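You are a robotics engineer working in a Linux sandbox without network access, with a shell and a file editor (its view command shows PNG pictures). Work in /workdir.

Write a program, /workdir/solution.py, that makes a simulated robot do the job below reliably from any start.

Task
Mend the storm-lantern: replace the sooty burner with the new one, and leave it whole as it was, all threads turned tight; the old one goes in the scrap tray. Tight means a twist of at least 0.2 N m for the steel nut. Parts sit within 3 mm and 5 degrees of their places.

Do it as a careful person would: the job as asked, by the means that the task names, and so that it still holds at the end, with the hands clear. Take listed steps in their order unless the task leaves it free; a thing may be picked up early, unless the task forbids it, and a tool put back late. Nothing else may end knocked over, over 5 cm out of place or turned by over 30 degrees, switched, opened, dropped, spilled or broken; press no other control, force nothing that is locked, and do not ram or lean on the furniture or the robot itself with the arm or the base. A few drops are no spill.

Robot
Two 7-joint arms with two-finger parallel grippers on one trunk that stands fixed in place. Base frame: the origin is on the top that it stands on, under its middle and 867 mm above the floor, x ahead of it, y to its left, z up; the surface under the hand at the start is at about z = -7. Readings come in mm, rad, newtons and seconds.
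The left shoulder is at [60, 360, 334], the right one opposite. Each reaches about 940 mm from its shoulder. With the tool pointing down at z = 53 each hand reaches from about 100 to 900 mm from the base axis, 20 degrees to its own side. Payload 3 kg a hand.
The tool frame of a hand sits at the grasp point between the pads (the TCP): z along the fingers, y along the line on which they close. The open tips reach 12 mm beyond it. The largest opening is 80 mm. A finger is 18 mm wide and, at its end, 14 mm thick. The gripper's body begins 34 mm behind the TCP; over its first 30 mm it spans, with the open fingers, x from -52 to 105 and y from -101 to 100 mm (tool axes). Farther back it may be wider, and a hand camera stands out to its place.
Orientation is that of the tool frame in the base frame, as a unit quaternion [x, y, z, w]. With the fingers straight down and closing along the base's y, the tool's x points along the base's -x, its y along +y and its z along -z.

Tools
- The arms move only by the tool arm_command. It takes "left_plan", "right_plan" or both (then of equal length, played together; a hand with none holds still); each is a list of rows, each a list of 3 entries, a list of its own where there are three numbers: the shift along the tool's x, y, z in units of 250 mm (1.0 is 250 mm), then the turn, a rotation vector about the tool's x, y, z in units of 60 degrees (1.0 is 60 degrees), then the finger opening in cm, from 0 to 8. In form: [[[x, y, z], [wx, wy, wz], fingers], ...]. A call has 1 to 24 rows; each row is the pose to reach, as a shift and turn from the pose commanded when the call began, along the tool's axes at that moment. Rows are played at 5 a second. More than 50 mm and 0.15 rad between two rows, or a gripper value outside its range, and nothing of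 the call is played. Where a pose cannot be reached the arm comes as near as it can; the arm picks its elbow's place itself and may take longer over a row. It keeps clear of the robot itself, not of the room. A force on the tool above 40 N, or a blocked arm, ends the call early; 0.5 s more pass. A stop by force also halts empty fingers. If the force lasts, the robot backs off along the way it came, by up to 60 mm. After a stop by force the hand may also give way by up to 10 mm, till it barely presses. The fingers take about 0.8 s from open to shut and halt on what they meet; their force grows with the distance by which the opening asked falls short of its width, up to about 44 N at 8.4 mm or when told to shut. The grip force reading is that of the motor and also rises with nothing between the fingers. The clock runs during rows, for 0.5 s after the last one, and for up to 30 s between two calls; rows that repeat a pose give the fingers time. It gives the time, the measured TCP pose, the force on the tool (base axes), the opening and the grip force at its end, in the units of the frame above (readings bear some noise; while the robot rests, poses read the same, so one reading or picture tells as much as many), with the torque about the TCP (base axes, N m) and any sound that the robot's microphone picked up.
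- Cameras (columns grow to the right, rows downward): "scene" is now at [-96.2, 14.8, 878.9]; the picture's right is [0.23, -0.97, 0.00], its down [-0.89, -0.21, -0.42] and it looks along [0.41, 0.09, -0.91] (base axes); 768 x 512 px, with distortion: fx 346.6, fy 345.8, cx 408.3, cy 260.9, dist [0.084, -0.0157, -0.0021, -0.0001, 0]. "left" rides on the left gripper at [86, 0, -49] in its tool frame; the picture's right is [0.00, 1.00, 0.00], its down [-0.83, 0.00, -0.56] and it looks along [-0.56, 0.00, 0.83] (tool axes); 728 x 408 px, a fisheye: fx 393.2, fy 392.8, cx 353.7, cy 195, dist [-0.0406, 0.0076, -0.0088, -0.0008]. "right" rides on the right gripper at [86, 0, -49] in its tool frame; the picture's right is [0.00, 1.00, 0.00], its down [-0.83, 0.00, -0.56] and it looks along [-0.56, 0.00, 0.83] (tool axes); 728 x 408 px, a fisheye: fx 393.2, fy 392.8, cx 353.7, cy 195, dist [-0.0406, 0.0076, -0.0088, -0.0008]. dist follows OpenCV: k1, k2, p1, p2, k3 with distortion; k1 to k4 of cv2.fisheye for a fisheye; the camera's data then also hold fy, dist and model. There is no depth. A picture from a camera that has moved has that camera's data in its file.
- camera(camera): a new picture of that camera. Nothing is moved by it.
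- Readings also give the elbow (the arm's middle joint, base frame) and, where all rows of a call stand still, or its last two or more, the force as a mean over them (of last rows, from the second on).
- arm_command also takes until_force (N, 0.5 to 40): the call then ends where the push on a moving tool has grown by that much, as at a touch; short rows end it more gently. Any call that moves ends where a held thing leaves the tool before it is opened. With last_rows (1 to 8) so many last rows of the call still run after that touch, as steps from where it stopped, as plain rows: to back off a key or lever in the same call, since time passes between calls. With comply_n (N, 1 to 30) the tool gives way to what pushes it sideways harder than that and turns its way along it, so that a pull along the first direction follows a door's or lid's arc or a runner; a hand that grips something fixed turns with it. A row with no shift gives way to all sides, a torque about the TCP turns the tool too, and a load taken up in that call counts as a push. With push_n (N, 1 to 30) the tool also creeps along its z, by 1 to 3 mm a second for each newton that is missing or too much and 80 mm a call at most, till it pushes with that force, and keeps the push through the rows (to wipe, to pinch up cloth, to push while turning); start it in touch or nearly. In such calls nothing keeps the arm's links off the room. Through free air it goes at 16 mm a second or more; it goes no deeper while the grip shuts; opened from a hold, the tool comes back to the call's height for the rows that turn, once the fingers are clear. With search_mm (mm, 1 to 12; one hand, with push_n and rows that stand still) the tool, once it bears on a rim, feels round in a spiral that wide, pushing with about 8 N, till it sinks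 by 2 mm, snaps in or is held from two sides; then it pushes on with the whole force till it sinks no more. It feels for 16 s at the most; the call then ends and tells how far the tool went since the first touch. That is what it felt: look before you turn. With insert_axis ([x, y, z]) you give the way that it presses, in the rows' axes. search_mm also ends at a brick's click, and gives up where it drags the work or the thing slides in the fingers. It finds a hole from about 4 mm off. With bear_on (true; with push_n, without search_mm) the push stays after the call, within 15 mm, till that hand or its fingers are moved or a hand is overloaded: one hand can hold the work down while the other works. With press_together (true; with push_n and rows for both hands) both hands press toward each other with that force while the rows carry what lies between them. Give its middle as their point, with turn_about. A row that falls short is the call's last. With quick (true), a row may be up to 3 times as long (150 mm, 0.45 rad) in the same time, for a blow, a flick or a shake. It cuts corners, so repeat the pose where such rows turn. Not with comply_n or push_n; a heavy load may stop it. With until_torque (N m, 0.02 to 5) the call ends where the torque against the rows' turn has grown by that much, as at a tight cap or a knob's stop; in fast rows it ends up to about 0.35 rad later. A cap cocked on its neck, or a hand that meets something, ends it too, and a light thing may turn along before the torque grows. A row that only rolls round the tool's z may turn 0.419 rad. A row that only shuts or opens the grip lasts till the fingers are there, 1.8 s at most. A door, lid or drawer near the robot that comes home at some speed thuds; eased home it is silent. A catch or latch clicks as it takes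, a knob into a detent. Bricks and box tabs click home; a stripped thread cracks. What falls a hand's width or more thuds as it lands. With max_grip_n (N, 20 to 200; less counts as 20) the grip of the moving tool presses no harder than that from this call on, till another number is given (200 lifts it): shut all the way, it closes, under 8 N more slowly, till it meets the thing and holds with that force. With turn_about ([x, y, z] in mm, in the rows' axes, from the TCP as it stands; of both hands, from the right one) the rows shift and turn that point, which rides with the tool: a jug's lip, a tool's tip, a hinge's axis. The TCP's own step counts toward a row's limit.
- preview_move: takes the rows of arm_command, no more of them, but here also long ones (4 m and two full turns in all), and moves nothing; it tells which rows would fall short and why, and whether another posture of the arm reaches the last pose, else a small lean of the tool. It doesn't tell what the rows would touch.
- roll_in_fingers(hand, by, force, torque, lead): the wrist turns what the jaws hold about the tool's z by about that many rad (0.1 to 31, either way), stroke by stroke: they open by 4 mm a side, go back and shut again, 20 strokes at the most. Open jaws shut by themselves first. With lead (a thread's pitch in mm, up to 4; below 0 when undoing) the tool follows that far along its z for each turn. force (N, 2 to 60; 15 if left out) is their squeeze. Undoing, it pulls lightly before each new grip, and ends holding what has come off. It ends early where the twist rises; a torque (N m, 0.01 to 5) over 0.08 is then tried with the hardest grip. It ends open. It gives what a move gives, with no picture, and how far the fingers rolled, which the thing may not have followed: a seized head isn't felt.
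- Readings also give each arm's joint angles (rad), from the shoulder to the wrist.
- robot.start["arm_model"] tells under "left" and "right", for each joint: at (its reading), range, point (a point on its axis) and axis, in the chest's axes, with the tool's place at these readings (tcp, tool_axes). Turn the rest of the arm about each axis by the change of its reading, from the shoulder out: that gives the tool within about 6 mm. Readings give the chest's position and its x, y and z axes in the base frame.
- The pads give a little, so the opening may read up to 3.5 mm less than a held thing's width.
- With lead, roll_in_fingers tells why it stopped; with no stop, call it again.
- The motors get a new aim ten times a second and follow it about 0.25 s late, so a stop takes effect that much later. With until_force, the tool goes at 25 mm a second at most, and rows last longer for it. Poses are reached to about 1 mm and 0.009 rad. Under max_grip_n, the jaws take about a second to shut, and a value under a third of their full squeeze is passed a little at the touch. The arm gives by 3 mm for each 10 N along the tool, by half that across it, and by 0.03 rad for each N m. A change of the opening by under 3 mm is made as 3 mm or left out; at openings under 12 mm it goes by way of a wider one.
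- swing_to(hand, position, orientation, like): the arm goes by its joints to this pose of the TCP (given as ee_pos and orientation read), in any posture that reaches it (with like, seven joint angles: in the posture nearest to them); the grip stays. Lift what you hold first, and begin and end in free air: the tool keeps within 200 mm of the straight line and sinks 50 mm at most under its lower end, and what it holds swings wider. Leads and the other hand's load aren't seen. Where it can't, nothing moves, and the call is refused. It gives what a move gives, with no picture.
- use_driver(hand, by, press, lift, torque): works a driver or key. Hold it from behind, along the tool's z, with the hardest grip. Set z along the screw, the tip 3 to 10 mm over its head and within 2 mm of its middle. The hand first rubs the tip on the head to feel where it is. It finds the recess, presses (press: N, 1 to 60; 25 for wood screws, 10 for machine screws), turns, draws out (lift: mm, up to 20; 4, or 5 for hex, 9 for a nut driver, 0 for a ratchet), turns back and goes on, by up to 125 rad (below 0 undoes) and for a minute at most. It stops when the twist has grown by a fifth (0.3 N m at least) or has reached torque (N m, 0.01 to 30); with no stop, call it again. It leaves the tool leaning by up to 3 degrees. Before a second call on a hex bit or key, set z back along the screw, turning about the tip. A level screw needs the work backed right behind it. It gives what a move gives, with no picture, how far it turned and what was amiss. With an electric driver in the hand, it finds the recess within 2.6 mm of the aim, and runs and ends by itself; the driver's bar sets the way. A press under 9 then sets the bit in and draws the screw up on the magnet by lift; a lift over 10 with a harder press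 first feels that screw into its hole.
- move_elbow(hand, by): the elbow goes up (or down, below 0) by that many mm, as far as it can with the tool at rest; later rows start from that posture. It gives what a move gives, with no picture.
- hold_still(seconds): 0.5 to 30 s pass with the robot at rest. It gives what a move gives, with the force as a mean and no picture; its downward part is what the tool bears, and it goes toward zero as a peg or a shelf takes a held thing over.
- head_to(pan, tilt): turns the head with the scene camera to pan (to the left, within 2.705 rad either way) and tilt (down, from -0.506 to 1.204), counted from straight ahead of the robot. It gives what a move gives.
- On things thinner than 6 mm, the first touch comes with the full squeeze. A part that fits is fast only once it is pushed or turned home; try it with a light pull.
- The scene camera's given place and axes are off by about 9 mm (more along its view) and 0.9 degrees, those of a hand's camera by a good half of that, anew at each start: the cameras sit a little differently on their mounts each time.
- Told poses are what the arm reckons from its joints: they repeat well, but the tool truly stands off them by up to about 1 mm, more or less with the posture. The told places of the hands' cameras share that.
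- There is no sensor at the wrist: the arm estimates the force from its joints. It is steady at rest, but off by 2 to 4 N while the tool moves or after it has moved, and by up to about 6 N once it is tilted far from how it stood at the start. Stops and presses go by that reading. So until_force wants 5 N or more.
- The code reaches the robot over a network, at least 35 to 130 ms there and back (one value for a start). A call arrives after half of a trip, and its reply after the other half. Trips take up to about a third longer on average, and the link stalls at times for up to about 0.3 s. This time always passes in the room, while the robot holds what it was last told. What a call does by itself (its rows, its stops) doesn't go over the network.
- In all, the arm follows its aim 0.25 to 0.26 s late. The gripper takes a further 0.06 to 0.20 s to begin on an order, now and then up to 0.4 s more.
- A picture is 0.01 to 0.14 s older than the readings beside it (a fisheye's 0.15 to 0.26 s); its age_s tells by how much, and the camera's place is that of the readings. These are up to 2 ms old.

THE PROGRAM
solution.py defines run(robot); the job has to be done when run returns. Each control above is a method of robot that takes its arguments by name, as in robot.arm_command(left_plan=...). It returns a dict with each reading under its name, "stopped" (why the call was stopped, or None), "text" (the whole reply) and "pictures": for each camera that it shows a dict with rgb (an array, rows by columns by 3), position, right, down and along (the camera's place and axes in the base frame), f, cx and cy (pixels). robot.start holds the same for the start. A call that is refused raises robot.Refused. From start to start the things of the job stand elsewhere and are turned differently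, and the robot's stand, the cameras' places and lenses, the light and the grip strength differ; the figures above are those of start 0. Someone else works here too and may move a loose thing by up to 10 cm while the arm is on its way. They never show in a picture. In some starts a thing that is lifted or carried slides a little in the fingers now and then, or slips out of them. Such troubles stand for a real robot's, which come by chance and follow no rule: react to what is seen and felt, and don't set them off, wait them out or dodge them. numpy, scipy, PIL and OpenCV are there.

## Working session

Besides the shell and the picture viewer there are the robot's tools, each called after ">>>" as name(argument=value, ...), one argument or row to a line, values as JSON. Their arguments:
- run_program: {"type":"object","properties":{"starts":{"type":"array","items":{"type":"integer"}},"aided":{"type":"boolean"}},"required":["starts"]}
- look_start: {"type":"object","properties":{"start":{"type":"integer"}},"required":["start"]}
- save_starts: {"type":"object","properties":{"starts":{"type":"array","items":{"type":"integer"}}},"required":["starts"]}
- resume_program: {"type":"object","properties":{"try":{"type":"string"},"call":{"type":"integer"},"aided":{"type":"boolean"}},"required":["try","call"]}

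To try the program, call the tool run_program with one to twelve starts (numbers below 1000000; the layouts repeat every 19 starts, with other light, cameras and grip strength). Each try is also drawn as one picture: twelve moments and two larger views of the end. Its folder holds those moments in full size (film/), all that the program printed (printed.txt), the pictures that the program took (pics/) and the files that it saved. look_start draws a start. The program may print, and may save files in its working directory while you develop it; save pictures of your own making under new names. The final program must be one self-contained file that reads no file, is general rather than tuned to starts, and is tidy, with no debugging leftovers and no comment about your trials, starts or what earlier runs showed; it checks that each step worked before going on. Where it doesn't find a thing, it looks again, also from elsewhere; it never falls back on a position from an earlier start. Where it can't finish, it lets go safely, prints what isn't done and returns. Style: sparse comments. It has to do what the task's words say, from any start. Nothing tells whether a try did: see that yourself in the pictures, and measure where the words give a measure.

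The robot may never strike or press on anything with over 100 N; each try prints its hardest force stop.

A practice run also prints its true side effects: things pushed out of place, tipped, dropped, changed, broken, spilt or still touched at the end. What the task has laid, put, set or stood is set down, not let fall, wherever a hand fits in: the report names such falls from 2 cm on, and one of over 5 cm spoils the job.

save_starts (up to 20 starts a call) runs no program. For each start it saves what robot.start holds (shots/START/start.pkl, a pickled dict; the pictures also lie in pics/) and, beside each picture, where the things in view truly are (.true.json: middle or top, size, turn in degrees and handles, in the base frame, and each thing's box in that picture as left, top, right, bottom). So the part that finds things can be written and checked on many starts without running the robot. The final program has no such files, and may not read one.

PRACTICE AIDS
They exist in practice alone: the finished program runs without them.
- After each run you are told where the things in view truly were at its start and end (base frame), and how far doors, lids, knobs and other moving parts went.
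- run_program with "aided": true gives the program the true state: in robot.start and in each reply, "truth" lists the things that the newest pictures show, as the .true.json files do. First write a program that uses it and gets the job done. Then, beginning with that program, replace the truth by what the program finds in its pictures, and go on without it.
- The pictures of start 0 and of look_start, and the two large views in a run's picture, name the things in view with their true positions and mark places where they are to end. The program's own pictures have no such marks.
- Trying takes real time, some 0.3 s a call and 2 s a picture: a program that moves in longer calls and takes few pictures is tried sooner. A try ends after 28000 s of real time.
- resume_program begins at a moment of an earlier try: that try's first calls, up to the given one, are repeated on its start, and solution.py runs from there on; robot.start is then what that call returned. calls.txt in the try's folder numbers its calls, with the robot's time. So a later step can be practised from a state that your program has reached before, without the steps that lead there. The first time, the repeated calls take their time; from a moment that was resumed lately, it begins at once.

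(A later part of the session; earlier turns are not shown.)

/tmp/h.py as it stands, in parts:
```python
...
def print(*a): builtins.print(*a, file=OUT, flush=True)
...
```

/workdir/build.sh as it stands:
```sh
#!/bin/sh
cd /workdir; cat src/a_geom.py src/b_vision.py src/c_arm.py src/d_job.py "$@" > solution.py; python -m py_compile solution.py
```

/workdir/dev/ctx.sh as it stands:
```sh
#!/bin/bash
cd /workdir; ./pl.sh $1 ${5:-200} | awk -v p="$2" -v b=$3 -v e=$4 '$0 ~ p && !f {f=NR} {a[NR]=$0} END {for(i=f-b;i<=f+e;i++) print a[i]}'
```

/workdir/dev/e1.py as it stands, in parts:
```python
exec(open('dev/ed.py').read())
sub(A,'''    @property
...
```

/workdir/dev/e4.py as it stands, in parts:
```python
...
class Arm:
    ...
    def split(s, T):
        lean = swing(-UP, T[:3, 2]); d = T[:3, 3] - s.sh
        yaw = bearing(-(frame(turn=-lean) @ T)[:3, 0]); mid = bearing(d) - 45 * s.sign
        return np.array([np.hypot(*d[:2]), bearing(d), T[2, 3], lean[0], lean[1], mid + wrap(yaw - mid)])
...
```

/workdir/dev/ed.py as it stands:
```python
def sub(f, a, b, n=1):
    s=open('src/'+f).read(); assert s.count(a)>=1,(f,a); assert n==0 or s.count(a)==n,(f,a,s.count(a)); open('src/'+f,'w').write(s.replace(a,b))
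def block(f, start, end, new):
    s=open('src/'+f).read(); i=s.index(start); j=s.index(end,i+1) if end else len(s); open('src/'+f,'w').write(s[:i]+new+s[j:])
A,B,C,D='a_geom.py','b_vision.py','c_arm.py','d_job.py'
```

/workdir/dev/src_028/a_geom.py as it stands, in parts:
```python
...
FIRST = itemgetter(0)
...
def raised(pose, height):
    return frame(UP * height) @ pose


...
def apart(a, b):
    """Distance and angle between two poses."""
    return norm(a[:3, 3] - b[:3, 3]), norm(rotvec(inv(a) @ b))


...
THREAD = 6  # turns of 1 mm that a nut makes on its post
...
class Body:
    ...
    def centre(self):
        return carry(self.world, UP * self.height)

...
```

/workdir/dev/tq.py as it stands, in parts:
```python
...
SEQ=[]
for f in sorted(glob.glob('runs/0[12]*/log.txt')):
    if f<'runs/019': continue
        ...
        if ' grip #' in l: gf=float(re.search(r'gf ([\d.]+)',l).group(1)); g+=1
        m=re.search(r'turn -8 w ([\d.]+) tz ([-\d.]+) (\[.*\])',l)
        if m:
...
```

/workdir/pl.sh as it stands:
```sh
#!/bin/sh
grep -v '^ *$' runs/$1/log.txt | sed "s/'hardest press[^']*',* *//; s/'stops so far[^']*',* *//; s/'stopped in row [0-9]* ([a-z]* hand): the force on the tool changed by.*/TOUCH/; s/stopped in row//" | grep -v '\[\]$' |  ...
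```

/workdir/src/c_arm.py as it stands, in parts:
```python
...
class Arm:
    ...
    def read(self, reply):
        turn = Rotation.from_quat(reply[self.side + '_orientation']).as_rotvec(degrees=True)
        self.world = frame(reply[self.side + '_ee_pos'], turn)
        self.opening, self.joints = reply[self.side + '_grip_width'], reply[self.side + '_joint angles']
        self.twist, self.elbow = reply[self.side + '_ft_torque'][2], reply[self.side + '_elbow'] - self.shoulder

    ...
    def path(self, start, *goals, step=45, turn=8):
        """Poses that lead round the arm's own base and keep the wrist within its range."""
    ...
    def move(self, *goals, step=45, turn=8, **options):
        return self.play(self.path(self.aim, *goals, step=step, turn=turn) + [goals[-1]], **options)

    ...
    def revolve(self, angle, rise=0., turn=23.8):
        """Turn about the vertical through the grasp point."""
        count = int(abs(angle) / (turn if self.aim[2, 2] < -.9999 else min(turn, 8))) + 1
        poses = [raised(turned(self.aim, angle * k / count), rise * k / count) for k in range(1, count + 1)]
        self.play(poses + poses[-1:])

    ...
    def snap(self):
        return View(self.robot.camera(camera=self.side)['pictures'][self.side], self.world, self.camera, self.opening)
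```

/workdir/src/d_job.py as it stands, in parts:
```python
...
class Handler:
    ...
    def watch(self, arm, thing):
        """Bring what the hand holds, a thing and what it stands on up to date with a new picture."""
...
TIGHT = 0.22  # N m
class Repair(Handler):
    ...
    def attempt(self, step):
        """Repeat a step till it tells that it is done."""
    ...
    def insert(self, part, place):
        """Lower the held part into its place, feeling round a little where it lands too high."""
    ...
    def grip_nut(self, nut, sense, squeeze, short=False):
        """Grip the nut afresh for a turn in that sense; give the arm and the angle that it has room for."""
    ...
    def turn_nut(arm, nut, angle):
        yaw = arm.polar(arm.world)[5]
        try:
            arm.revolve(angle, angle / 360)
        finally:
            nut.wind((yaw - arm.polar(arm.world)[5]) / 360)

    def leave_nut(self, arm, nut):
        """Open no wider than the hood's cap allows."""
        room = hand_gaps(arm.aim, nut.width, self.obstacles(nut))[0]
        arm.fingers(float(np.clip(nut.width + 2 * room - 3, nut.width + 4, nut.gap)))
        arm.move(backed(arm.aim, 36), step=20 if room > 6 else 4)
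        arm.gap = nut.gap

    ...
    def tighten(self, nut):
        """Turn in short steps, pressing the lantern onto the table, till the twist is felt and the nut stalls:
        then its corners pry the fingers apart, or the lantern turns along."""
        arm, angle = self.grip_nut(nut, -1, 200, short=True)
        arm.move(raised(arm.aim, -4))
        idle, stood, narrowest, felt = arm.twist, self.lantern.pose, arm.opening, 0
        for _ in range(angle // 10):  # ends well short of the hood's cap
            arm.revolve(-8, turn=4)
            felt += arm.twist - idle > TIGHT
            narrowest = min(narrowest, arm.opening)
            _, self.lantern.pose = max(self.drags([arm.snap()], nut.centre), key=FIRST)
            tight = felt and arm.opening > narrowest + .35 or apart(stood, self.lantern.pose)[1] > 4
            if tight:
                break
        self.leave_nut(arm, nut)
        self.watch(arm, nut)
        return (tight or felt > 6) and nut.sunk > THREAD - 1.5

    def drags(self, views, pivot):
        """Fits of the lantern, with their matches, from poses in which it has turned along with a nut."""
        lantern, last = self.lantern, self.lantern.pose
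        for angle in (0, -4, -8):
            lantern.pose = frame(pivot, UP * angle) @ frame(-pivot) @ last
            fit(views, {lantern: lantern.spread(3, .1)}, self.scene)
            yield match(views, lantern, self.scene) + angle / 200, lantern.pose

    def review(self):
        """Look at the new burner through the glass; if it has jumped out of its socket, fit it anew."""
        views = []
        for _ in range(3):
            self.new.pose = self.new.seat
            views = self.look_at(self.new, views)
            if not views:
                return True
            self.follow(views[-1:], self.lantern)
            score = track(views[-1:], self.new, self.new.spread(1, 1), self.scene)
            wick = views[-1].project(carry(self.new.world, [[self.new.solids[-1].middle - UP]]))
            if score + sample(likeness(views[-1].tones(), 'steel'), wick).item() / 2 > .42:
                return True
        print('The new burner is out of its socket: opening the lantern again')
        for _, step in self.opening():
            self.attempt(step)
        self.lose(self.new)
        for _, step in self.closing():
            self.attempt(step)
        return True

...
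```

```bash
cd /workdir && sed -i 's/runs\/0\[12\]\*/runs\/0[123]*/' dev/tq.py && cat > /tmp/a.py <<'E'
import sys; sys.path.insert(0,'dev')
from tq import *
np.set_printoptions(precision=2,suppress=True,linewidth=200)
R=[];fl=n=0
for name,a,d in SEQ:
    pried=0
    st=np.flatnonzero(d<5); s=st[0] if len(st) else len(d)
    for j in range(1,max(s-3,0)):
        if a[j,6]==a[j-1,6]:
            n+=1
            if a[j,0]!=a[j-1,0]: fl+=1; print('flicker',name,j,s,a[j-1,0],a[j,0])
    for j in range(len(d)):
        if j==0 or a[j,6]!=a[j-1,6]: pried=0
        else: pried+=max(a[j,0]-a[j-1,0],0)
        if pried>.35: break
    else: print('never',name); continue
    R.append((j+1-s,len(d)-s,d[j+1:].sum(),d[j+1:j+6].sum(),a[:j+1,1].max(),d[j]))
    if d[j+1:j+6].sum()>9: print(name,R[-1])
print(fl,n,'slip steps, old, lost all, lost 5, max tz, d'); print(np.percentile(R,[0,5,25,50,75,95,100],axis=0), np.mean(R,0))
E
python3 /tmp/a.py
```

```text
flicker 019_start42 19 26 25.8 25.5
flicker 019_start44 4 8 25.6 25.5
flicker 019_start46 2 8 25.8 25.5
flicker 019_start48 2 7 25.9 25.8
flicker 020_start51 2 7 25.8 25.5
flicker 020_start54 1 86 25.8 25.5
flicker 020_start54 53 86 26.1 25.8
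flicker 023_start53 1 8 25.9 25.5
flicker 023_start57 2 8 25.7 25.4
flicker 026_start54 16 86 26.1 25.8
flicker 026_start54 54 86 25.8 25.5
never 026_start54
flicker 026_start65 3 8 25.8 25.6
never 027_start58
flicker 027_start59 3 8 25.7 25.4
flicker 027_start71 4 9 25.6 25.5
flicker 027_start74 2 7 25.9 25.5
029_start92 (np.int64(0), np.int64(22), np.float64(18.0), np.float64(11.0), np.float64(0.2), np.float64(6.0))
never 029_start92
flicker 029_start93 1 6 26.0 25.9
flicker 029_start95 3 9 25.8 25.7
flicker 035_start100 7 16 25.6 25.5
flicker 035_start102 15 20 25.8 25.5
flicker 035_start104 3 15 25.9 25.5
flicker 035_start98 2 15 26.2 26.0
flicker 035_start99 3 14 26.0 25.9
22 647 slip steps, old, lost all, lost 5, max tz, d
[[ 0.    1.    0.    0.    0.2  -1.  ]
 [ 1.    2.    0.    0.    0.29 -0.  ]
 [ 1.    5.    0.    0.    0.38  0.  ]
 [ 4.    7.    2.    1.    0.46  1.  ]
 [ 5.   15.    4.    2.    0.53  2.  ]
 [ 6.   26.2   8.4   3.    0.68  4.  ]
 [ 8.   38.   18.   11.    0.82  7.  ]] [ 3.32 10.16  2.64  1.42  0.46  1.33]
```

```bash
cd /workdir && python3 - <<'E'
exec(open('dev/ed.py').read())
s=open(D).read()
a=s.index("        idle, stood, narrowest, felt =")
b=s.index("    def drags(")
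s=s[:a]+'''        idle, stood, felt, pried = arm.twist, self.lantern.pose, 0, 0
        for _ in range(angle // 10):  # ends well short of the hood's cap
            opening = arm.opening
            arm.revolve(-8, turn=4)
            felt += arm.twist - idle > TIGHT
            pried += max(arm.opening - opening, 0)
            _, self.lantern.pose = max(self.drags([arm.snap()], nut.centre), key=FIRST)
            tight = felt > (0 if pried > .35 else 6) or apart(stood, self.lantern.pose)[1] > 4
            if tight:
                break
        self.leave_nut(arm, nut)
        self.watch(arm, nut)
        return tight and nut.sunk > THREAD - 1.5

    def slacken(self, nut):
        """Break a tightened nut loose, pressing the lantern onto the table so that it does not turn along."""
        nut.turns = THREAD + .1
        arm, angle = self.grip_nut(nut, 1, 200, short=True)
        arm.move(raised(arm.aim, -4))
        self.turn_nut(arm, nut, .7 * angle)
        self.leave_nut(arm, nut)
        return True

'''+s[b:]
open(D,'w').write(s)
sub(D,'''opening the lantern again')
''','''opening the lantern again')
        for nut in self.nuts:
            self.attempt(partial(self.slacken, nut))
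''')
E
cat > dev/reopen.py <<'E'


def exp_steps(self):
    yield 'a', self.draw_back
    yield 'b', self.get_bearings
    yield 'c', self.allot
    for _ in range(3):
        for nut in self.nuts[::-1]:
            yield 'e', partial(self.tighten, nut)
        for nut in self.nuts:
            yield 'f', partial(self.slacken, nut)
    for nut in self.nuts:
        yield 'g', partial(self.unscrew, nut)
Repair.steps = exp_steps
E
cat dev/hook.py dev/reopen.py > /tmp/h.py && ./build.sh /tmp/h.py
```

```text
Traceback (most recent call last):
  File "<stdin>", line 2, in <module>
FileNotFoundError: [Errno 2] No such file or directory: 'd_job.py'
```

>>> run_program(
  starts=[97,102,103,92],
  aided=true,
)

```text
start 97: the program ran to its end; ended at 0 s after 0 calls; force stops 0; side effects: none; picture: runs/036_start97/film.png
truly, at the start (base frame, mm): red lantern tank middle [234.0, -165.0, 99.0], turned -130.0 degrees; new burner middle [218.0, 16.0, 30.0], turned 145.0 degrees; glass chimney middle [234.0, -165.0, 111.0], turned -130.0 degrees; red lantern hood middle [234.0, -165.0, 179.0], turned -130.0 degrees; steel nut middle [270.0, -123.0, 179.0], turned -130.0 degrees; steel nut middle [199.0, -208.0, 179.0], turned -130.0 degrees; sooty burner middle [234.0, -165.0, 68.0], turned -130.0 degrees; scrap top [276.0, -361.0, 11.0], turned -88.0 degrees; nut cracker lever middle [675.0, 0.0, 204.0], turned to -75.0 degrees (shut -75.0, open 4.0); soda maker head middle [751.0, -326.0, 324.0], turned to 80.0 degrees (shut 0.0, open 80.0); soda bottle middle [577.0, -218.0, 98.0], turned -86.0 degrees; filter tap middle [613.0, -557.0, 185.0], turned to 0.0 degrees (shut 0.0, open 90.0); pecan middle [583.0, -93.0, 8.0], turned -6.0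 degrees; pressing cup middle [671.0, 270.0, 199.0], slid to 82.0 (shut 0.0, open 82.0); nut cracker middle [621.0, -5.0, 35.0], turned -86.0 degrees; pecan middle [628.0, -89.0, 8.0], turned -6.0 degrees
truly, at the end (base frame, mm): red lantern tank middle [234.0, -165.0, 99.0], turned -130.0 degrees; new burner middle [218.0, 16.0, 30.0], turned 145.0 degrees; glass chimney middle [234.0, -165.0, 111.0], turned -130.0 degrees; red lantern hood middle [234.0, -165.0, 179.0], turned -130.0 degrees; steel nut middle [270.0, -123.0, 179.0], turned -130.0 degrees; steel nut middle [199.0, -208.0, 179.0], turned -130.0 degrees; sooty burner middle [234.0, -165.0, 68.0], turned -130.0 degrees; scrap top [276.0, -361.0, 11.0], turned -88.0 degrees; nut cracker lever middle [675.0, 0.0, 204.0], turned to -75.0 degrees (shut -75.0, open 4.0); soda maker head middle [751.0, -326.0, 324.0], turned to 80.0 degrees (shut 0.0, open 80.0); soda bottle middle [577.0, -218.0, 98.0], turned -86.0 degrees; filter tap middle [613.0, -557.0, 185.0], turned to 0.0 degrees (shut 0.0, open 90.0); pecan middle [583.0, -93.0, 8.0], turned -6.0 degrees; pressing cup middle [671.0, 270.0, 199.0], slid to 82.0 (shut 0.0, open 82.0); nut cracker middle [621.0, -5.0, 35.0], turned -86.0 degrees; pecan middle [628.0, -89.0, 8.0], turned -6.0 degrees
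truly, parts that move: nut cracker lever turns from -75 (shut) to 4 (open) degrees: -75 at the start, -75 to -75 on the way, -75 at the end; soda maker head turns from 0 (shut) to 80 (open) degrees: 80 at the start, 80 to 80 on the way, 80 at the end; filter tap turns from 0 (shut) to 90 (open) degrees: 0 at the start, 0 to 0 on the way, 0 at the end; pressing cup slides from 0 (shut) to 82 (open) mm: 82 at the start, 82 to 82 on the way, 82 at the end

start 102: the program ran to its end; ended at 0 s after 0 calls; force stops 0; side effects: none; picture: runs/036_start102/film.png
truly, at the start (base frame, mm): red lantern tank middle [225.0, -183.0, 97.0], turned -69.0 degrees; new burner middle [169.0, -20.0, 28.0], turned -67.0 degrees; glass chimney middle [225.0, -183.0, 109.0], turned -69.0 degrees; red lantern hood middle [225.0, -183.0, 177.0], turned -69.0 degrees; steel nut middle [205.0, -132.0, 177.0], turned -69.0 degrees; steel nut middle [245.0, -235.0, 177.0], turned -69.0 degrees; sooty burner middle [225.0, -183.0, 66.0], turned -69.0 degrees; scrap top [275.0, -343.0, 9.0], turned -83.0 degrees; nut cracker lever middle [639.0, 10.0, 202.0], turned to -75.0 degrees (shut -75.0, open 4.0); filter tap middle [604.0, -549.0, 183.0], turned to 0.0 degrees (shut 0.0, open 90.0); water jug middle [429.0, -661.0, 71.0], turned 67.0 degrees; mug middle [460.0, -473.0, 42.0], turned -63.0 degrees; soda bottle middle [552.0, -213.0, 96.0], turned -83.0 degrees; wind-up lamp switch middle [577.0, -734.0, 128.0], turned to -11.0 degrees (shut -11.0, open 11.0); pecan middle [552.0, -87.0, 6.0], turned -3.0 degrees; wiping cloth middle [322.0, -526.0, -2.0], its own corners [[235.0, -453.0, 2.0], [249.0, -609.0, -2.0], [406.0, -597.0, 1.0], [391.0,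 -441.0, -2.0]], 100% lying open
truly, at the end (base frame, mm): red lantern tank middle [225.0, -183.0, 97.0], turned -69.0 degrees; new burner middle [169.0, -20.0, 28.0], turned -67.0 degrees; glass chimney middle [225.0, -183.0, 109.0], turned -69.0 degrees; red lantern hood middle [225.0, -183.0, 177.0], turned -69.0 degrees; steel nut middle [205.0, -132.0, 177.0], turned -69.0 degrees; steel nut middle [245.0, -235.0, 177.0], turned -69.0 degrees; sooty burner middle [225.0, -183.0, 66.0], turned -69.0 degrees; scrap top [275.0, -343.0, 9.0], turned -83.0 degrees; nut cracker lever middle [639.0, 10.0, 202.0], turned to -75.0 degrees (shut -75.0, open 4.0); filter tap middle [604.0, -549.0, 183.0], turned to 0.0 degrees (shut 0.0, open 90.0); water jug middle [429.0, -661.0, 71.0], turned 67.0 degrees; mug middle [460.0, -473.0, 42.0], turned -63.0 degrees; soda bottle middle [552.0, -213.0, 96.0], turned -83.0 degrees; wind-up lamp switch middle [577.0, -734.0, 128.0], turned to -11.0 degrees (shut -11.0, open 11.0); pecan middle [552.0, -87.0, 6.0], turned -3.0 degrees; wiping cloth middle [322.0, -526.0, -2.0], its own corners [[235.0, -453.0, 2.0], [249.0, -609.0, -2.0], [406.0, -597.0, 1.0], [391.0, -441.0, -2.0]], 100% lying open
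truly, parts that move: nut cracker lever turns from -75 (shut) to 4 (open) degrees: -75 at the start, -75 to -75 on the way, -75 at the end; filter tap turns from 0 (shut) to 90 (open) degrees: 0 at the start, 0 to 0 on the way, 0 at the end; wind-up lamp switch turns from -11 (shut) to 11 (open) degrees: -11 at the start, -11 to -11 on the way, -11 at the end

start 103: the program ran to its end; ended at 0 s after 0 calls; force stops 0; side effects: none; picture: runs/036_start103/film.png
truly, at the start (base frame, mm): red lantern tank middle [276.0, 38.0, 97.0], turned -91.0 degrees; new burner middle [171.0, 290.0, 27.0], turned 152.0 degrees; glass chimney middle [276.0, 38.0, 108.0], turned -91.0 degrees; red lantern hood middle [276.0, 38.0, 177.0], turned -91.0 degrees; steel nut middle [276.0, 93.0, 177.0], turned -91.0 degrees; steel nut middle [275.0, -17.0, 177.0], turned -91.0 degrees; sooty burner middle [276.0, 38.0, 66.0], turned -91.0 degrees; scrap top [331.0, -131.0, 8.0], turned -83.0 degrees; nut cracker lever middle [645.0, 214.0, 202.0], turned to -75.0 degrees (shut -75.0, open 4.0); filter top middle [747.0, -328.0, 345.0], turned -83.0 degrees; filter tap middle [608.0, -345.0, 182.0], turned to 0.0 degrees (shut 0.0, open 90.0); soda maker head middle [735.0, -108.0, 321.0], turned to 80.0 degrees (shut 0.0, open 80.0); pressing cup middle [628.0, 484.0, 197.0], slid to 82.0 (shut 0.0, open 82.0); filter crock middle [724.0, -331.0, 215.0], turned -83.0 degrees; tumbler middle [584.0, 348.0, 38.0], turned -83.0 degrees; nut cracker middle [591.0, 207.0, 33.0], turned -83.0 degrees
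truly, at the end (base frame, mm): red lantern tank middle [276.0, 38.0, 97.0], turned -91.0 degrees; new burner middle [171.0, 290.0, 27.0], turned 152.0 degrees; glass chimney middle [276.0, 38.0, 108.0], turned -91.0 degrees; red lantern hood middle [276.0, 38.0, 177.0], turned -91.0 degrees; steel nut middle [276.0, 93.0, 177.0], turned -91.0 degrees; steel nut middle [275.0, -17.0, 177.0], turned -91.0 degrees; sooty burner middle [276.0, 38.0, 66.0], turned -91.0 degrees; scrap top [331.0, -131.0, 8.0], turned -83.0 degrees; nut cracker lever middle [645.0, 214.0, 202.0], turned to -75.0 degrees (shut -75.0, open 4.0); filter top middle [747.0, -328.0, 345.0], turned -83.0 degrees; filter tap middle [608.0, -345.0, 182.0], turned to 0.0 degrees (shut 0.0, open 90.0); soda maker head middle [735.0, -108.0, 321.0], turned to 80.0 degrees (shut 0.0, open 80.0); pressing cup middle [628.0, 484.0, 197.0], slid to 82.0 (shut 0.0, open 82.0); filter crock middle [724.0, -331.0, 215.0], turned -83.0 degrees; tumbler middle [584.0, 348.0, 38.0], turned -83.0 degrees; nut cracker middle [591.0, 207.0, 33.0], turned -83.0 degrees
truly, parts that move: nut cracker lever turns from -75 (shut) to 4 (open) degrees: -75 at the start, -75 to -75 on the way, -75 at the end; filter tap turns from 0 (shut) to 90 (open) degrees: 0 at the start, 0 to 0 on the way, 0 at the end; soda maker head turns from 0 (shut) to 80 (open) degrees: 80 at the start, 80 to 80 on the way, 80 at the end; pressing cup slides from 0 (shut) to 82 (open) mm: 82 at the start, 82 to 82 on the way, 82 at the end

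start 92: the program ran to its end; ended at 0 s after 0 calls; force stops 0; side effects: none; picture: runs/036_start92/film.png
truly, at the start (base frame, mm): red lantern tank middle [293.0, 372.0, 101.0], turned -96.0 degrees; new burner middle [438.0, 532.0, 22.0], turned -75.0 degrees; glass chimney middle [293.0, 372.0, 112.0], turned -96.0 degrees; red lantern hood middle [293.0, 372.0, 181.0], turned -96.0 degrees; steel nut middle [299.0, 427.0, 181.0], turned -96.0 degrees; steel nut middle [287.0, 317.0, 181.0], turned -96.0 degrees; sooty burner middle [293.0, 372.0, 70.0], turned -96.0 degrees; scrap top [302.0, 125.0, 12.0], turned -96.0 degrees; soda maker head middle [699.0, -4.0, 325.0], turned to 80.0 degrees (shut 0.0, open 80.0); gas button middle [753.0, -12.0, 334.0], slid to -0.0 (shut 0.0, open 5.0); filter top middle [651.0, -220.0, 349.0], turned -99.0 degrees; filter tap middle [513.0, -199.0, 186.0], turned to 0.0 degrees (shut 0.0, open 90.0); nut cracker lever middle [697.0, 330.0, 206.0], turned to -75.0 degrees (shut -75.0, open 4.0); soda bottle middle [553.0, 139.0, 99.0], turned -99.0 degrees; filter crock middle [629.0, -216.0, 219.0], turned -99.0 degrees; soda maker middle [691.0, -3.0, 164.0], turned -99.0 degrees
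truly, at the end (base frame, mm): red lantern tank middle [293.0, 372.0, 101.0], turned -96.0 degrees; new burner middle [438.0, 532.0, 22.0], turned -75.0 degrees; glass chimney middle [293.0, 372.0, 112.0], turned -96.0 degrees; red lantern hood middle [293.0, 372.0, 181.0], turned -96.0 degrees; steel nut middle [299.0, 427.0, 181.0], turned -96.0 degrees; steel nut middle [287.0, 317.0, 181.0], turned -96.0 degrees; sooty burner middle [293.0, 372.0, 70.0], turned -96.0 degrees; scrap top [302.0, 125.0, 12.0], turned -96.0 degrees; soda maker head middle [699.0, -4.0, 325.0], turned to 80.0 degrees (shut 0.0, open 80.0); gas button middle [753.0, -12.0, 334.0], slid to -0.0 (shut 0.0, open 5.0); filter top middle [651.0, -220.0, 349.0], turned -99.0 degrees; filter tap middle [513.0, -199.0, 186.0], turned to 0.0 degrees (shut 0.0, open 90.0); nut cracker lever middle [697.0, 330.0, 206.0], turned to -75.0 degrees (shut -75.0, open 4.0); soda bottle middle [553.0, 139.0, 99.0], turned -99.0 degrees; filter crock middle [629.0, -216.0, 219.0], turned -99.0 degrees; soda maker middle [691.0, -3.0, 164.0], turned -99.0 degrees
truly, parts that move: soda maker head turns from 0 (shut) to 80 (open) degrees: 80 at the start, 80 to 80 on the way, 80 at the end; gas button slides from 0 (shut) to 5 (open) mm: -0 at the start, -0 to -0 on the way, -0 at the end; filter tap turns from 0 (shut) to 90 (open) degrees: 0 at the start, 0 to 0 on the way, 0 at the end; nut cracker lever turns from -75 (shut) to 4 (open) degrees: -75 at the start, -75 to -75 on the way, -75 at the end
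```

```bash
cd /workdir && python3 - <<'E'
exec(open('dev/ed.py').read())
P='/workdir/src/d_job.py'
s=open(P).read()
a=s.index("        idle, stood, narrowest, felt =")
b=s.index("    def drags(")
s=s[:a]+'''        idle, stood, felt, pried = arm.twist, self.lantern.pose, 0, 0
        for _ in range(angle // 10):  # ends well short of the hood's cap
            opening = arm.opening
            arm.revolve(-8, turn=4)
            felt += arm.twist - idle > TIGHT
            pried += max(arm.opening - opening, 0)
            _, self.lantern.pose = max(self.drags([arm.snap()], nut.centre), key=FIRST)
            tight = felt > (0 if pried > .35 else 6) or apart(stood, self.lantern.pose)[1] > 4
            if tight:
                break
        self.leave_nut(arm, nut)
        self.watch(arm, nut)
        return tight and nut.sunk > THREAD - 1.5

    def slacken(self, nut):
        """Break a tightened nut loose, pressing the lantern onto the table so that it does not turn along."""
        nut.turns = THREAD + .1
        arm, angle = self.grip_nut(nut, 1, 200, short=True)
        arm.move(raised(arm.aim, -4))
        self.turn_nut(arm, nut, .7 * angle)
        self.leave_nut(arm, nut)
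        return True

'''+s[b:]
open(P,'w').write(s)
sub(D,'''opening the lantern again')
''','''opening the lantern again')
        for nut in self.nuts:
            self.attempt(partial(self.slacken, nut))
''')
E
cat dev/hook.py dev/reopen.py > /tmp/h.py && ./build.sh /tmp/h.py; grep -n "slacken\|pried" solution.py
```

```text
1618:        idle, stood, felt, pried = arm.twist, self.lantern.pose, 0, 0
1623:            pried += max(arm.opening - opening, 0)
1625:            tight = felt > (0 if pried > .35 else 6) or apart(stood, self.lantern.pose)[1] > 4
1632:    def slacken(self, nut):
1664:            self.attempt(partial(self.slacken, nut))
1794:            yield 'f', partial(self.slacken, nut)
```

>>> run_program(
  starts=[97,102,92],
  aided=true,
)

```text
start 97: the program ran to its end; ended at 916 s after 654 calls; force stops 0; side effects: none; picture: runs/037_start97/film.png
truly, at the start (base frame, mm): red lantern tank middle [234.0, -165.0, 99.0], turned -130.0 degrees; new burner middle [218.0, 16.0, 30.0], turned 145.0 degrees; glass chimney middle [234.0, -165.0, 111.0], turned -130.0 degrees; red lantern hood middle [234.0, -165.0, 179.0], turned -130.0 degrees; steel nut middle [270.0, -123.0, 179.0], turned -130.0 degrees; steel nut middle [199.0, -208.0, 179.0], turned -130.0 degrees; sooty burner middle [234.0, -165.0, 68.0], turned -130.0 degrees; scrap top [276.0, -361.0, 11.0], turned -88.0 degrees; nut cracker lever middle [675.0, 0.0, 204.0], turned to -75.0 degrees (shut -75.0, open 4.0); soda maker head middle [751.0, -326.0, 324.0], turned to 80.0 degrees (shut 0.0, open 80.0); soda bottle middle [577.0, -218.0, 98.0], turned -86.0 degrees; filter tap middle [613.0, -557.0, 185.0], turned to 0.0 degrees (shut 0.0, open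 90.0); pecan middle [583.0, -93.0, 8.0], turned -6.0 degrees; pressing cup middle [671.0, 270.0, 199.0], slid to 82.0 (shut 0.0, open 82.0); nut cracker middle [621.0, -5.0, 35.0], turned -86.0 degrees; pecan middle [628.0, -89.0, 8.0], turned -6.0 degrees
truly, at the end (base frame, mm): red lantern tank middle [233.0, -165.0, 99.0], turned -134.0 degrees; new burner middle [220.0, 16.0, 30.0], turned 145.0 degrees; glass chimney middle [233.0, -165.0, 111.0], turned -134.0 degrees; red lantern hood middle [233.0, -165.0, 179.0], turned -134.0 degrees; steel nut middle [179.0, -20.0, 14.0], turned -20.0 degrees; steel nut middle [199.0, 60.0, 14.0], turned 24.0 degrees; sooty burner middle [233.0, -165.0, 68.0], turned -134.0 degrees; scrap top [277.0, -362.0, 11.0], turned -88.0 degrees; wind-up lamp switch middle [578.0, -740.0, 130.0], turned to -11.0 degrees (shut -11.0, open 11.0); water jug middle [432.0, -660.0, 73.0], turned 64.0 degrees; filter tap middle [613.0, -557.0, 185.0], turned to 0.0 degrees (shut 0.0, open 90.0); wind-up lamp middle [579.0, -770.0, 63.0], turned -86.0 degrees
truly, parts that move: nut cracker lever turns from -75 (shut) to 4 (open) degrees: -75 at the start, -75 to -75 on the way, -75 at the end; soda maker head turns from 0 (shut) to 80 (open) degrees: 80 at the start, 80 to 80 on the way, 80 at the end; filter tap turns from 0 (shut) to 90 (open) degrees: 0 at the start, 0 to 0 on the way, 0 at the end; pressing cup slides from 0 (shut) to 82 (open) mm: 82 at the start, 82 to 82 on the way, 82 at the end; wind-up lamp switch turns from -11 (shut) to 11 (open) degrees: -11 at the start, -11 to -11 on the way, -11 at the end

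start 102: the program ran to its end; ended at 890 s after 593 calls; force stops 1, the hardest at 40 N; side effects: none; picture: runs/037_start102/film.png
truly, at the start (base frame, mm): red lantern tank middle [225.0, -183.0, 97.0], turned -69.0 degrees; new burner middle [169.0, -20.0, 28.0], turned -67.0 degrees; glass chimney middle [225.0, -183.0, 109.0], turned -69.0 degrees; red lantern hood middle [225.0, -183.0, 177.0], turned -69.0 degrees; steel nut middle [205.0, -132.0, 177.0], turned -69.0 degrees; steel nut middle [245.0, -235.0, 177.0], turned -69.0 degrees; sooty burner middle [225.0, -183.0, 66.0], turned -69.0 degrees; scrap top [275.0, -343.0, 9.0], turned -83.0 degrees; nut cracker lever middle [639.0, 10.0, 202.0], turned to -75.0 degrees (shut -75.0, open 4.0); filter tap middle [604.0, -549.0, 183.0], turned to 0.0 degrees (shut 0.0, open 90.0); water jug middle [429.0, -661.0, 71.0], turned 67.0 degrees; mug middle [460.0, -473.0, 42.0], turned -63.0 degrees; soda bottle middle [552.0, -213.0, 96.0], turned -83.0 degrees; wind-up lamp switch middle [577.0, -734.0, 128.0], turned to -11.0 degrees (shut -11.0, open 11.0); pecan middle [552.0, -87.0, 6.0], turned -3.0 degrees; wiping cloth middle [322.0, -526.0, -2.0], its own corners [[235.0, -453.0, 2.0], [249.0, -609.0, -2.0], [406.0, -597.0, 1.0], [391.0, -441.0, -2.0]], 100% lying open
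truly, at the end (base frame, mm): red lantern tank middle [225.0, -187.0, 97.0], turned -72.0 degrees; new burner middle [170.0, -21.0, 28.0], turned -67.0 degrees; glass chimney middle [224.0, -187.0, 109.0], turned -72.0 degrees; red lantern hood middle [224.0, -187.0, 177.0], turned -72.0 degrees; steel nut middle [200.0, 40.0, 12.0], turned 30.0 degrees; steel nut middle [301.0, 100.0, 3.0], turned -42.0 degrees; sooty burner middle [225.0, -187.0, 66.0], turned -72.0 degrees; scrap top [275.0, -344.0, 9.0], turned -83.0 degrees; wind-up lamp switch middle [577.0, -734.0, 128.0], turned to -11.0 degrees (shut -11.0, open 11.0); water jug middle [429.0, -661.0, 71.0], turned 67.0 degrees; filter tap middle [604.0, -549.0, 183.0], turned to 0.0 degrees (shut 0.0, open 90.0); wind-up lamp middle [581.0, -763.0, 61.0], turned -83.0 degrees; filter top middle [743.0, -532.0, 346.0], turned -83.0 degrees
truly, parts that move: nut cracker lever turns from -75 (shut) to 4 (open) degrees: -75 at the start, -75 to -75 on the way, -75 at the end; filter tap turns from 0 (shut) to 90 (open) degrees: 0 at the start, 0 to 0 on the way, 0 at the end; wind-up lamp switch turns from -11 (shut) to 11 (open) degrees: -11 at the start, -11 to -11 on the way, -11 at the end; soda maker head turns from 0 (shut) to 80 (open) degrees: 80 at the start, 80 to 80 on the way, 80 at the end; pressing cup slides from 0 (shut) to 82 (open) mm: 82 at the start, 82 to 82 on the way, 82 at the end

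start 92: the program ran to its end; ended at 1145 s after 718 calls; force stops 0; side effects: none; picture: runs/037_start92/film.png
truly, at the start (base frame, mm): red lantern tank middle [293.0, 372.0, 101.0], turned -96.0 degrees; new burner middle [438.0, 532.0, 22.0], turned -75.0 degrees; glass chimney middle [293.0, 372.0, 112.0], turned -96.0 degrees; red lantern hood middle [293.0, 372.0, 181.0], turned -96.0 degrees; steel nut middle [299.0, 427.0, 181.0], turned -96.0 degrees; steel nut middle [287.0, 317.0, 181.0], turned -96.0 degrees; sooty burner middle [293.0, 372.0, 70.0], turned -96.0 degrees; scrap top [302.0, 125.0, 12.0], turned -96.0 degrees; soda maker head middle [699.0, -4.0, 325.0], turned to 80.0 degrees (shut 0.0, open 80.0); gas button middle [753.0, -12.0, 334.0], slid to -0.0 (shut 0.0, open 5.0); filter top middle [651.0, -220.0, 349.0], turned -99.0 degrees; filter tap middle [513.0, -199.0, 186.0], turned to 0.0 degrees (shut 0.0, open 90.0); nut cracker lever middle [697.0, 330.0, 206.0], turned to -75.0 degrees (shut -75.0, open 4.0); soda bottle middle [553.0, 139.0, 99.0], turned -99.0 degrees; filter crock middle [629.0, -216.0, 219.0], turned -99.0 degrees; soda maker middle [691.0, -3.0, 164.0], turned -99.0 degrees
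truly, at the end (base frame, mm): red lantern tank middle [293.0, 377.0, 101.0], turned -102.0 degrees; new burner middle [438.0, 532.0, 22.0], turned -75.0 degrees; glass chimney middle [293.0, 377.0, 112.0], turned -102.0 degrees; red lantern hood middle [292.0, 378.0, 181.0], turned -102.0 degrees; steel nut middle [220.0, 101.0, 16.0], turned -171.0 degrees; steel nut middle [241.0, 200.0, 16.0], turned -179.0 degrees; sooty burner middle [293.0, 377.0, 70.0], turned -102.0 degrees; scrap top [302.0, 125.0, 12.0], turned -96.0 degrees; coffee caddy middle [468.0, 880.0, 42.0], turned -99.0 degrees
truly, parts that move: soda maker head turns from 0 (shut) to 80 (open) degrees: 80 at the start, 80 to 80 on the way, 80 at the end; gas button slides from 0 (shut) to 5 (open) mm: -0 at the start, -0 to -0 on the way, -0 at the end; filter tap turns from 0 (shut) to 90 (open) degrees: 0 at the start, 0 to 0 on the way, 0 at the end; nut cracker lever turns from -75 (shut) to 4 (open) degrees: -75 at the start, -75 to -75 on the way, -75 at the end; wind-up lamp switch turns from -11 (shut) to 11 (open) degrees: -11 at the start, -11 to -11 on the way, -11 at the end; lamp crank turns from 0 (shut) to 360 (open) degrees: -0 at the start, -0 to -0 on the way, -0 at the end; kitchen scale tare button slides from 0 (shut) to 2 (open) mm: -0 at the start, -0 to -0 on the way, -0 at the end; pressing cup slides from 0 (shut) to 82 (open) mm: 82 at the start, 82 to 82 on the way, 82 at the end
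```

```bash
cd /workdir && ./build.sh; python3 - <<'E'
import re,glob
for f in sorted(glob.glob('runs/037*/log.txt')):
    print(f); n=0; last=''
    for l in open(f):
        m=re.search(r'turn ([-\d.]+) w ([\d.]+) tz ([-\d.]+) (\[.*\])',l)
        if m:
            t=eval(m.group(4)); n+=1; last='L%d %s'%(t[0][1],[(x[1]-t[0][1]+180)%360-180 for x in t[1:]])
        if 'DONE' in l and n: print(' ',l.split()[3][:5],n,last,end=' |'); n=0
        if 'Trying' in l or 'Error' in l: print(l[:80])
    print()
E
```

```text
runs/037_start102/log.txt
  tight 5 L-69 [0, -20] |  tight 5 L-69 [-21, -21] |  slack 1 L-70 [63, -20] |  slack 1 L-69 [63, 36] |  tight 10 L-69 [62, -21] |  tight 14 L-70 [-20, -20] |  slack 1 L-70 [65, -20] |  slack 1 L-70 [65, 34] |  tight 9 L-70 [65, -20] |  tight 12 L-71 [-17, -20] |  slack 1 L-71 [66, -20] |  slack 1 L-71 [66, 35] |  unscr 9 L-70 [-150, 35] |Trying again: stopped in row 16 (left hand): the force on the tool passed its li
  unscr 9 L-72 [102, 170] |
runs/037_start92/log.txt
  tight 6 L-97 [0, -19] |  tight 15 L-100 [-93, -20] |  slack 1 L-100 [-34, -20] |  slack 1 L-100 [-33, 35] |  tight 10 L-100 [-34, -20] |  tight 7 L-101 [-74, -21] |  slack 1 L-101 [-23, -21] |  slack 1 L-101 [-22, 36] |  tight 9 L-102 [-22, -20] |  tight 3 L-103 [-36, -20] |  slack 1 L-103 [30, -20] |  slack 1 L-102 [29, 37] |  unscr 18 L-102 [151, 37] |  unscr 9 L-102 [-68, 69] |
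runs/037_start97/log.txt
  tight 10 L-130 [0, -22] |  tight 10 L-133 [-23, -22] |  slack 1 L-133 [35, -22] |  slack 1 L-130 [35, 34] |  tight 17 L-130 [34, -24] |  tight 16 L-132 [-23, -24] |  slack 1 L-132 [38, -24] |  slack 1 L-132 [38, 36] |  tight 16 L-133 [38, -23] |  tight 15 L-134 [-23, -24] |  slack 1 L-134 [36, -24] |  slack 1 L-134 [36, 40] |  unscr 8 L-134 [-120, 40] |  unscr 8 L-134 [114, -116] |
```

```bash
cd /workdir && ./pl.sh 037_start92 130 | grep -v "watch\|swing\|find\|locat" | sed 's/turn -8 w//; s/ nut \[.*//; s/(181, /(/g; s/(101, /(/' | awk '/DONE.*allot/{f=1} f' | head -82 | sed 's/^[0-9. ]*[0-9] / /' | cut -c1-100; dev/ctx.sh 037_start102 'passed its limit' 4 4 200; grep -il "crack" runs/0[23]*/log.txt
```

```text
 DONE #95 allot [] real 169
 grip #104 r [286.2 317.7 188.3] off [-0. 0.2 0.3] yaw 144 lean 0 w 26.3 gf 45.0 f [0.9 0.4 0.4] elb
 tz 0.31 [(-96), (-96), (-103)]
 tz 0.03 [(-96), (-96), (-104)]
 tz 0.46 [(-96), (-96), (-104)]
 tz 0.36 [(-96), (-96), (-110)]
 tz 0.5 [(-96), (-96), (-116)]
 tz 0.23 [(-97), (-97), (-116)]
 DONE #120 tighten ['nut'] real 227
 grip #135 l [299.1 426.8 188.7] off [0.2 0.1 0.] yaw 95 lean 30 w 25.5 gf 44.8 f [0.7 -0.6 2.5] elb
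 tz 0.26 [(-97), (-105), (-117)]
 tz 0.14 [(-97), (-113), (-117)]
 tz 0.31 [(-99), (-120), (-118)]
 tz 0.4 [(-99), (-128), (-118)]
 tz 0.43 [(-99), (-136), (-119)]
 tz 0.48 [(-99), (-144), (-119)]
 tz 0.4 [(-99), (-152), (-119)]
 grip #159 l [300. 428.3 188.7] off [-0. 0.7 -0.] yaw 95 lean 30 w 25.9 gf 44.3 f [-0.9 -0.4 3.7] el
 tz 0.36 [(-99), (-158), (-119)]
 tz 0.44 [(-99), (-159), (-119)]
 tz 0.37 [(-100), (-161), (-119)]
 tz 0.33 [(-100), (-163), (-119)]
 tz 0.37 [(-100), (-170), (-120)]
 tz 0.43 [(-100), (-178), (-120)]
 tz 0.41 [(-100), (175), (-120)]
 tz 0.49 [(-100), (167), (-120)]
 DONE #179 tighten ['nut'] real 400
 grip #187 l [301. 427.9 188.9] off [0. 0.1 0.2] yaw 6 lean 30 w 25.5 gf 45.1 f [-1. -2.3 3.2] elb 6
 turn 61.599999999999994 w 25.9 tz -0.28 [(-100), (-134), (-120)]
 DONE #191 slacken ['nut'] real 430
 grip #201 r [282.3 319.6 188.4] off [0.1 -0. -0.] yaw 25 lean 0 w 25.9 gf 44.6 f [-0.2 -0.2 -0.3] e
 turn 75.6 w 25.5 tz 0.03 [(-100), (-133), (-65)]
 DONE #205 slacken ['nut'] real 460
 grip #211 r [282.5 319.5 188.5] off [0.5 -0.1 -0.2] yaw 141 lean 0 w 25.9 gf 45.0 f [1.2 0.4 0.8] e
 tz 0.01 [(-100), (-133), (-73)]
 tz 0.08 [(-100), (-133), (-81)]
 tz 0.22 [(-100), (-133), (-89)]
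 tz 0.23 [(-100), (-133), (-97)]
 tz 0.33 [(-100), (-133), (-102)]
 tz 0.3 [(-100), (-133), (-103)]
 tz 0.35 [(-100), (-134), (-109)]
 tz 0.56 [(-100), (-134), (-115)]
 tz 0.38 [(-100), (-134), (-120)]
 tz 0.33 [(-100), (-134), (-120)]
 DONE #235 tighten ['nut'] real 538
 grip #252 l [301.6 428.5 188.7] off [0.2 0.2 0.3] yaw 95 lean 30 w 25.5 gf 44.7 f [2.4 0.7 0.7] elb
 tz 0.51 [(-100), (-140), (-121)]
 tz 0.25 [(-101), (-146), (-121)]
 tz 0.28 [(-101), (-152), (-121)]
 tz 0.41 [(-101), (-160), (-121)]
 tz 0.33 [(-101), (-167), (-121)]
 tz 0.36 [(-101), (-174), (-122)]
 tz 0.56 [(-101), (-175), (-122)]
 DONE #270 tighten ['nut'] real 638
 grip #276 l [303.2 429. 188.6] off [0.9 0.2 0.3] yaw 15 lean 30 w 25.9 gf 45.2 f [0.1 -0.4 4.] elb 
 turn 56.0 w 25.5 tz 0.1 [(-101), (-124), (-122)]
 DONE #280 slacken ['nut'] real 671
 grip #292 r [280.4 320.9 188.1] off [-0.1 0.1 0.4] yaw 25 lean 0 w 26.3 gf 44.7 f [0.4 -0.4 1.6] el
 turn 75.6 w 25.5 tz -0.15 [(-101), (-123), (-65)]
 DONE #296 slacken ['nut'] real 703
 grip #308 r [280.6 321.5 188.7] off [0.2 0.2 0.] yaw 133 lean 0 w 25.5 gf 45.3 f [-1.1 -1. 0.6] elb
 tz 0.22 [(-101), (-123), (-73)]
 tz 0.05 [(-101), (-123), (-81)]
 tz 0.19 [(-101), (-123), (-88)]
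 tz 0.17 [(-101), (-123), (-96)]
 tz 0.24 [(-101), (-123), (-103)]
 tz 0.41 [(-101), (-123), (-109)]
 tz 0.43 [(-101), (-123), (-115)]
 tz 0.37 [(-101), (-124), (-121)]
 tz 0.43 [(-102), (-124), (-122)]
 DONE #330 tighten ['nut'] real 781
 grip #345 l [302.8 429.8 188.4] off [-0.1 0.2 -0.2] yaw 95 lean 30 w 25.9 gf 45.3 f [-0.1 0.9 3.6] 
 tz 0.34 [(-102), (-132), (-122)]
 tz 0.53 [(-102), (-139), (-122)]
 tz 0.45 [(-103), (-139), (-123)]
 DONE #355 tighten ['nut'] real 837
 grip #363 l [304. 430.1 189.] off [0.3 0.1 0.5] yaw 3 lean 30 w 25.9 gf 44.5 f [1.1 -1.5 1.7] elb 6
 turn 67.19999999999999 w 25.9 tz 0.11 [(-103), (-73), (-123)]
 DONE #367 slacken ['nut'] real 866
 grip #378 r [279.9 322.8 188.7] off [-0.3 -0.1 0.1] yaw 25 lean 0 w 26.3 gf 44.9 f [-1.2 0.1 0.6] e
 turn 75.6 w 25.5 tz 0.15 [(-102), (-73), (-65)]
 DONE #382 slacken ['nut'] real 896
 840.5 swing l [2.1 0.5 -1. 1.8 0.4 1.1 0.8] [241 -239 265] 
 842.0 swing l [1.8 0.3 -0.5 1.8 0.2 1. 1.] [242 -238 265] 
 843.6 swing l [1.3 0.3 -0. 1.9 0. 1. 1.1] [241 -238 265] 
 849.0 watch #573 l nut [301 101 72] err [-0.1 0. -0.2] s0.75 rel [-0.5 0. 0.2]
 854.9 #575 left [299.2 100.1 11.] f [-1.2, -0.6, -0.5] [' 16 (left hand): the force on the tool passed its limit at 40 N (the readings are from after the']
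Trying again: 16 (left hand): the force on the tool passed its limit at 40 N (the readings are from after the stop); the commanded pose is now the measured one
 867.0 swing l [1.2 -0.5 -0.4 2.8 -0.3 0.8 -1.6] [300 100 225] 
 868.3 swing l [0.9 -0.4 -0.1 2.8 -0.1 0.8 -1.7] [300 100 225] 
 870.1 watch #584 l nut [300 101 73] err [-0.5 -0.7 -1.] s0.68 rel [-0.8 0.1 0.4]
```

```bash
cd /workdir && cat > dev/reopen2.py <<'E'


def exp_steps(self):
    yield 'a', self.draw_back
    yield 'b', self.get_bearings
    yield 'c', partial(self.tighten, self.nuts[0] if self.nuts[0].centre[1] < self.nuts[1].centre[1] else self.nuts[1])
def exp_run(robot):
    job = Repair(robot)
    job.attempt(job.draw_back); job.attempt(job.get_bearings)
    near, far = sorted(job.nuts, key=lambda n: n.centre[1])
    job.attempt(partial(job.tighten, near))
    for _ in range(9):
        job.attempt(partial(job.tighten, far))
plain_run = exp_run
E
cat dev/hook.py dev/reopen2.py > /tmp/h.py && ./build.sh /tmp/h.py; grep -ih "sound\|thud\|click" runs/0[23]*/log.txt | cut -c1-170 | head -3
```

```text
 657.2    #363 left [224.2  -4.7 310.3] f [2.2, 1.2, -0.9] ['heard: thud', 'stopped in row 6 (left hand): the held thing left the tool; the commanded pose is now the meas
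 223.2    #110 right [193.6  42.1 271.6] f [0.0, -0.6, 2.5] ['heard: thud']
 933.3    #521 left [320.1  60.2 186.1] f [1.5, -0.2, -0.6] ['heard: thud']
```

>>> run_program(
  starts=[92],
  aided=true,
)

```text
start 92: the program ran to its end; ended at 458 s after 344 calls; force stops 0; side effects: none; picture: runs/038_start92/film.png
truly, at the start (base frame, mm): red lantern tank middle [293.0, 372.0, 101.0], turned -96.0 degrees; new burner middle [438.0, 532.0, 22.0], turned -75.0 degrees; glass chimney middle [293.0, 372.0, 112.0], turned -96.0 degrees; red lantern hood middle [293.0, 372.0, 181.0], turned -96.0 degrees; steel nut middle [299.0, 427.0, 181.0], turned -96.0 degrees; steel nut middle [287.0, 317.0, 181.0], turned -96.0 degrees; sooty burner middle [293.0, 372.0, 70.0], turned -96.0 degrees; scrap top [302.0, 125.0, 12.0], turned -96.0 degrees; soda maker head middle [699.0, -4.0, 325.0], turned to 80.0 degrees (shut 0.0, open 80.0); gas button middle [753.0, -12.0, 334.0], slid to -0.0 (shut 0.0, open 5.0); filter top middle [651.0, -220.0, 349.0], turned -99.0 degrees; filter tap middle [513.0, -199.0, 186.0], turned to 0.0 degrees (shut 0.0, open 90.0); nut cracker lever middle [697.0, 330.0, 206.0], turned to -75.0 degrees (shut -75.0, open 4.0); soda bottle middle [553.0, 139.0, 99.0], turned -99.0 degrees; filter crock middle [629.0, -216.0, 219.0], turned -99.0 degrees; soda maker middle [691.0, -3.0, 164.0], turned -99.0 degrees
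truly, at the end (base frame, mm): red lantern tank middle [281.0, 387.0, 101.0], turned -117.0 degrees; new burner middle [438.0, 532.0, 22.0], turned -75.0 degrees; glass chimney middle [281.0, 387.0, 112.0], turned -117.0 degrees; red lantern hood middle [281.0, 387.0, 181.0], turned -117.0 degrees; steel nut middle [306.0, 436.0, 181.0], turned 119.0 degrees; steel nut middle [256.0, 338.0, 181.0], turned -136.0 degrees; sooty burner middle [281.0, 387.0, 70.0], turned -117.0 degrees; scrap top [302.0, 125.0, 12.0], turned -96.0 degrees; lantern work board middle [293.0, 372.0, 4.0], turned -96.0 degrees; burner stand middle [350.0, 567.0, 15.0], turned -96.0 degrees; orange half middle [571.0, 644.0, 30.0], turned -99.0 degrees; scrap tray middle [302.0, 125.0, 19.0], turned -96.0 degrees; pecan middle [587.0, 260.0, 10.0], turned -19.0 degrees; round serving board middle [555.0, 685.0, 5.0], turned -99.0 degrees; nut cracker lever middle [697.0, 330.0, 206.0], turned to -75.0 degrees (shut -75.0, open 4.0); tumbler middle [675.0, 475.0, 42.0], turned -99.0 degrees
truly, parts that move: soda maker head turns from 0 (shut) to 80 (open) degrees: 80 at the start, 80 to 80 on the way, 80 at the end; gas button slides from 0 (shut) to 5 (open) mm: -0 at the start, -0 to -0 on the way, -0 at the end; filter tap turns from 0 (shut) to 90 (open) degrees: 0 at the start, 0 to 0 on the way, 0 at the end; nut cracker lever turns from -75 (shut) to 4 (open) degrees: -75 at the start, -75 to -75 on the way, -75 at the end; wind-up lamp switch turns from -11 (shut) to 11 (open) degrees: -11 at the start, -11 to -11 on the way, -11 at the end; lamp crank turns from 0 (shut) to 360 (open) degrees: -0 at the start, -0 to -0 on the way, -0 at the end; kitchen scale tare button slides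 from 0 (shut) to 2 (open) mm: -0 at the start, -0 to -0 on the way, -0 at the end; pressing cup slides from 0 (shut) to 82 (open) mm: 82 at the start, 82 to 82 on the way, 82 at the end
```

```bash
cd /workdir && ./build.sh; python3 - <<'E'
import re,glob
for f in sorted(glob.glob('runs/038*/log.txt')):
    for l in open(f):
        m=re.search(r'turn ([-\d.]+) w ([\d.]+) tz ([-\d.]+) (\[.*\])',l)
        if m:
            t=eval(m.group(4)); print('%d:%s:%s'%((t[1][1]-t[0][1]+330)%360-330,m.group(3)[1:],m.group(2)[1:]),end=' ')
        elif ' grip #' in l: print('\n',re.search(r'lean \d+',l).group(0),end=' ')
        elif 'DONE' in l: print('DONE',end=' ')
        elif 'Trying' in l or 'Error' in l or 'crack' in l: print(l[:150])
E
```

```text
DONE DONE 
 lean 0 0:.43:6.3 0:.24:5.5 0:.42:5.5 0:.38:5.5 0:.36:5.5 0:.41:6.3 DONE 
 lean 30 -8:.49:5.5 -15:.38:5.9 -21:.28:5.9 -29:.22:5.9 -37:.18:5.9 -45:.26:5.9 -53:.38:5.9 
 lean 30 -58:.4:6.3 -66:.52:6.3 -67:.51:5.9 -67:.06:5.5 -72:.42:5.5 -80:.39:5.5 -87:.42:5.5 
 lean 30 -94:.62:5.5 -93:.55:5.9 DONE 
 lean 30 -95:.07:5.5 -96:.6:5.9 DONE 
 lean 30 -97:.43:5.5 -102:.48:5.5 -107:.49:5.5 -115:.46:5.5 -122:.7:5.5 -122:.53:6.3 DONE 
 lean 30 -121:.18:5.5 -122:.72:5.5 -122:.47:6.3 DONE 
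 lean 30 -122:.1:5.5 -122:.51:5.5 -122:.48:6.3 DONE 
 lean 30 -121:.01:5.9 -122:.63:5.5 -122:.42:5.9 DONE 
 lean 30 -122:.31:5.9 -122:.28:5.5 -122:.82:5.5 -122:.46:6.3 DONE 
 lean 30 -122:.33:5.9 -123:.26:5.5 -124:.78:5.5 -124:.5:5.9 DONE 
 lean 30 -124:.42:6.3 -125:.11:5.9 -124:.22:5.5 DONE 
```

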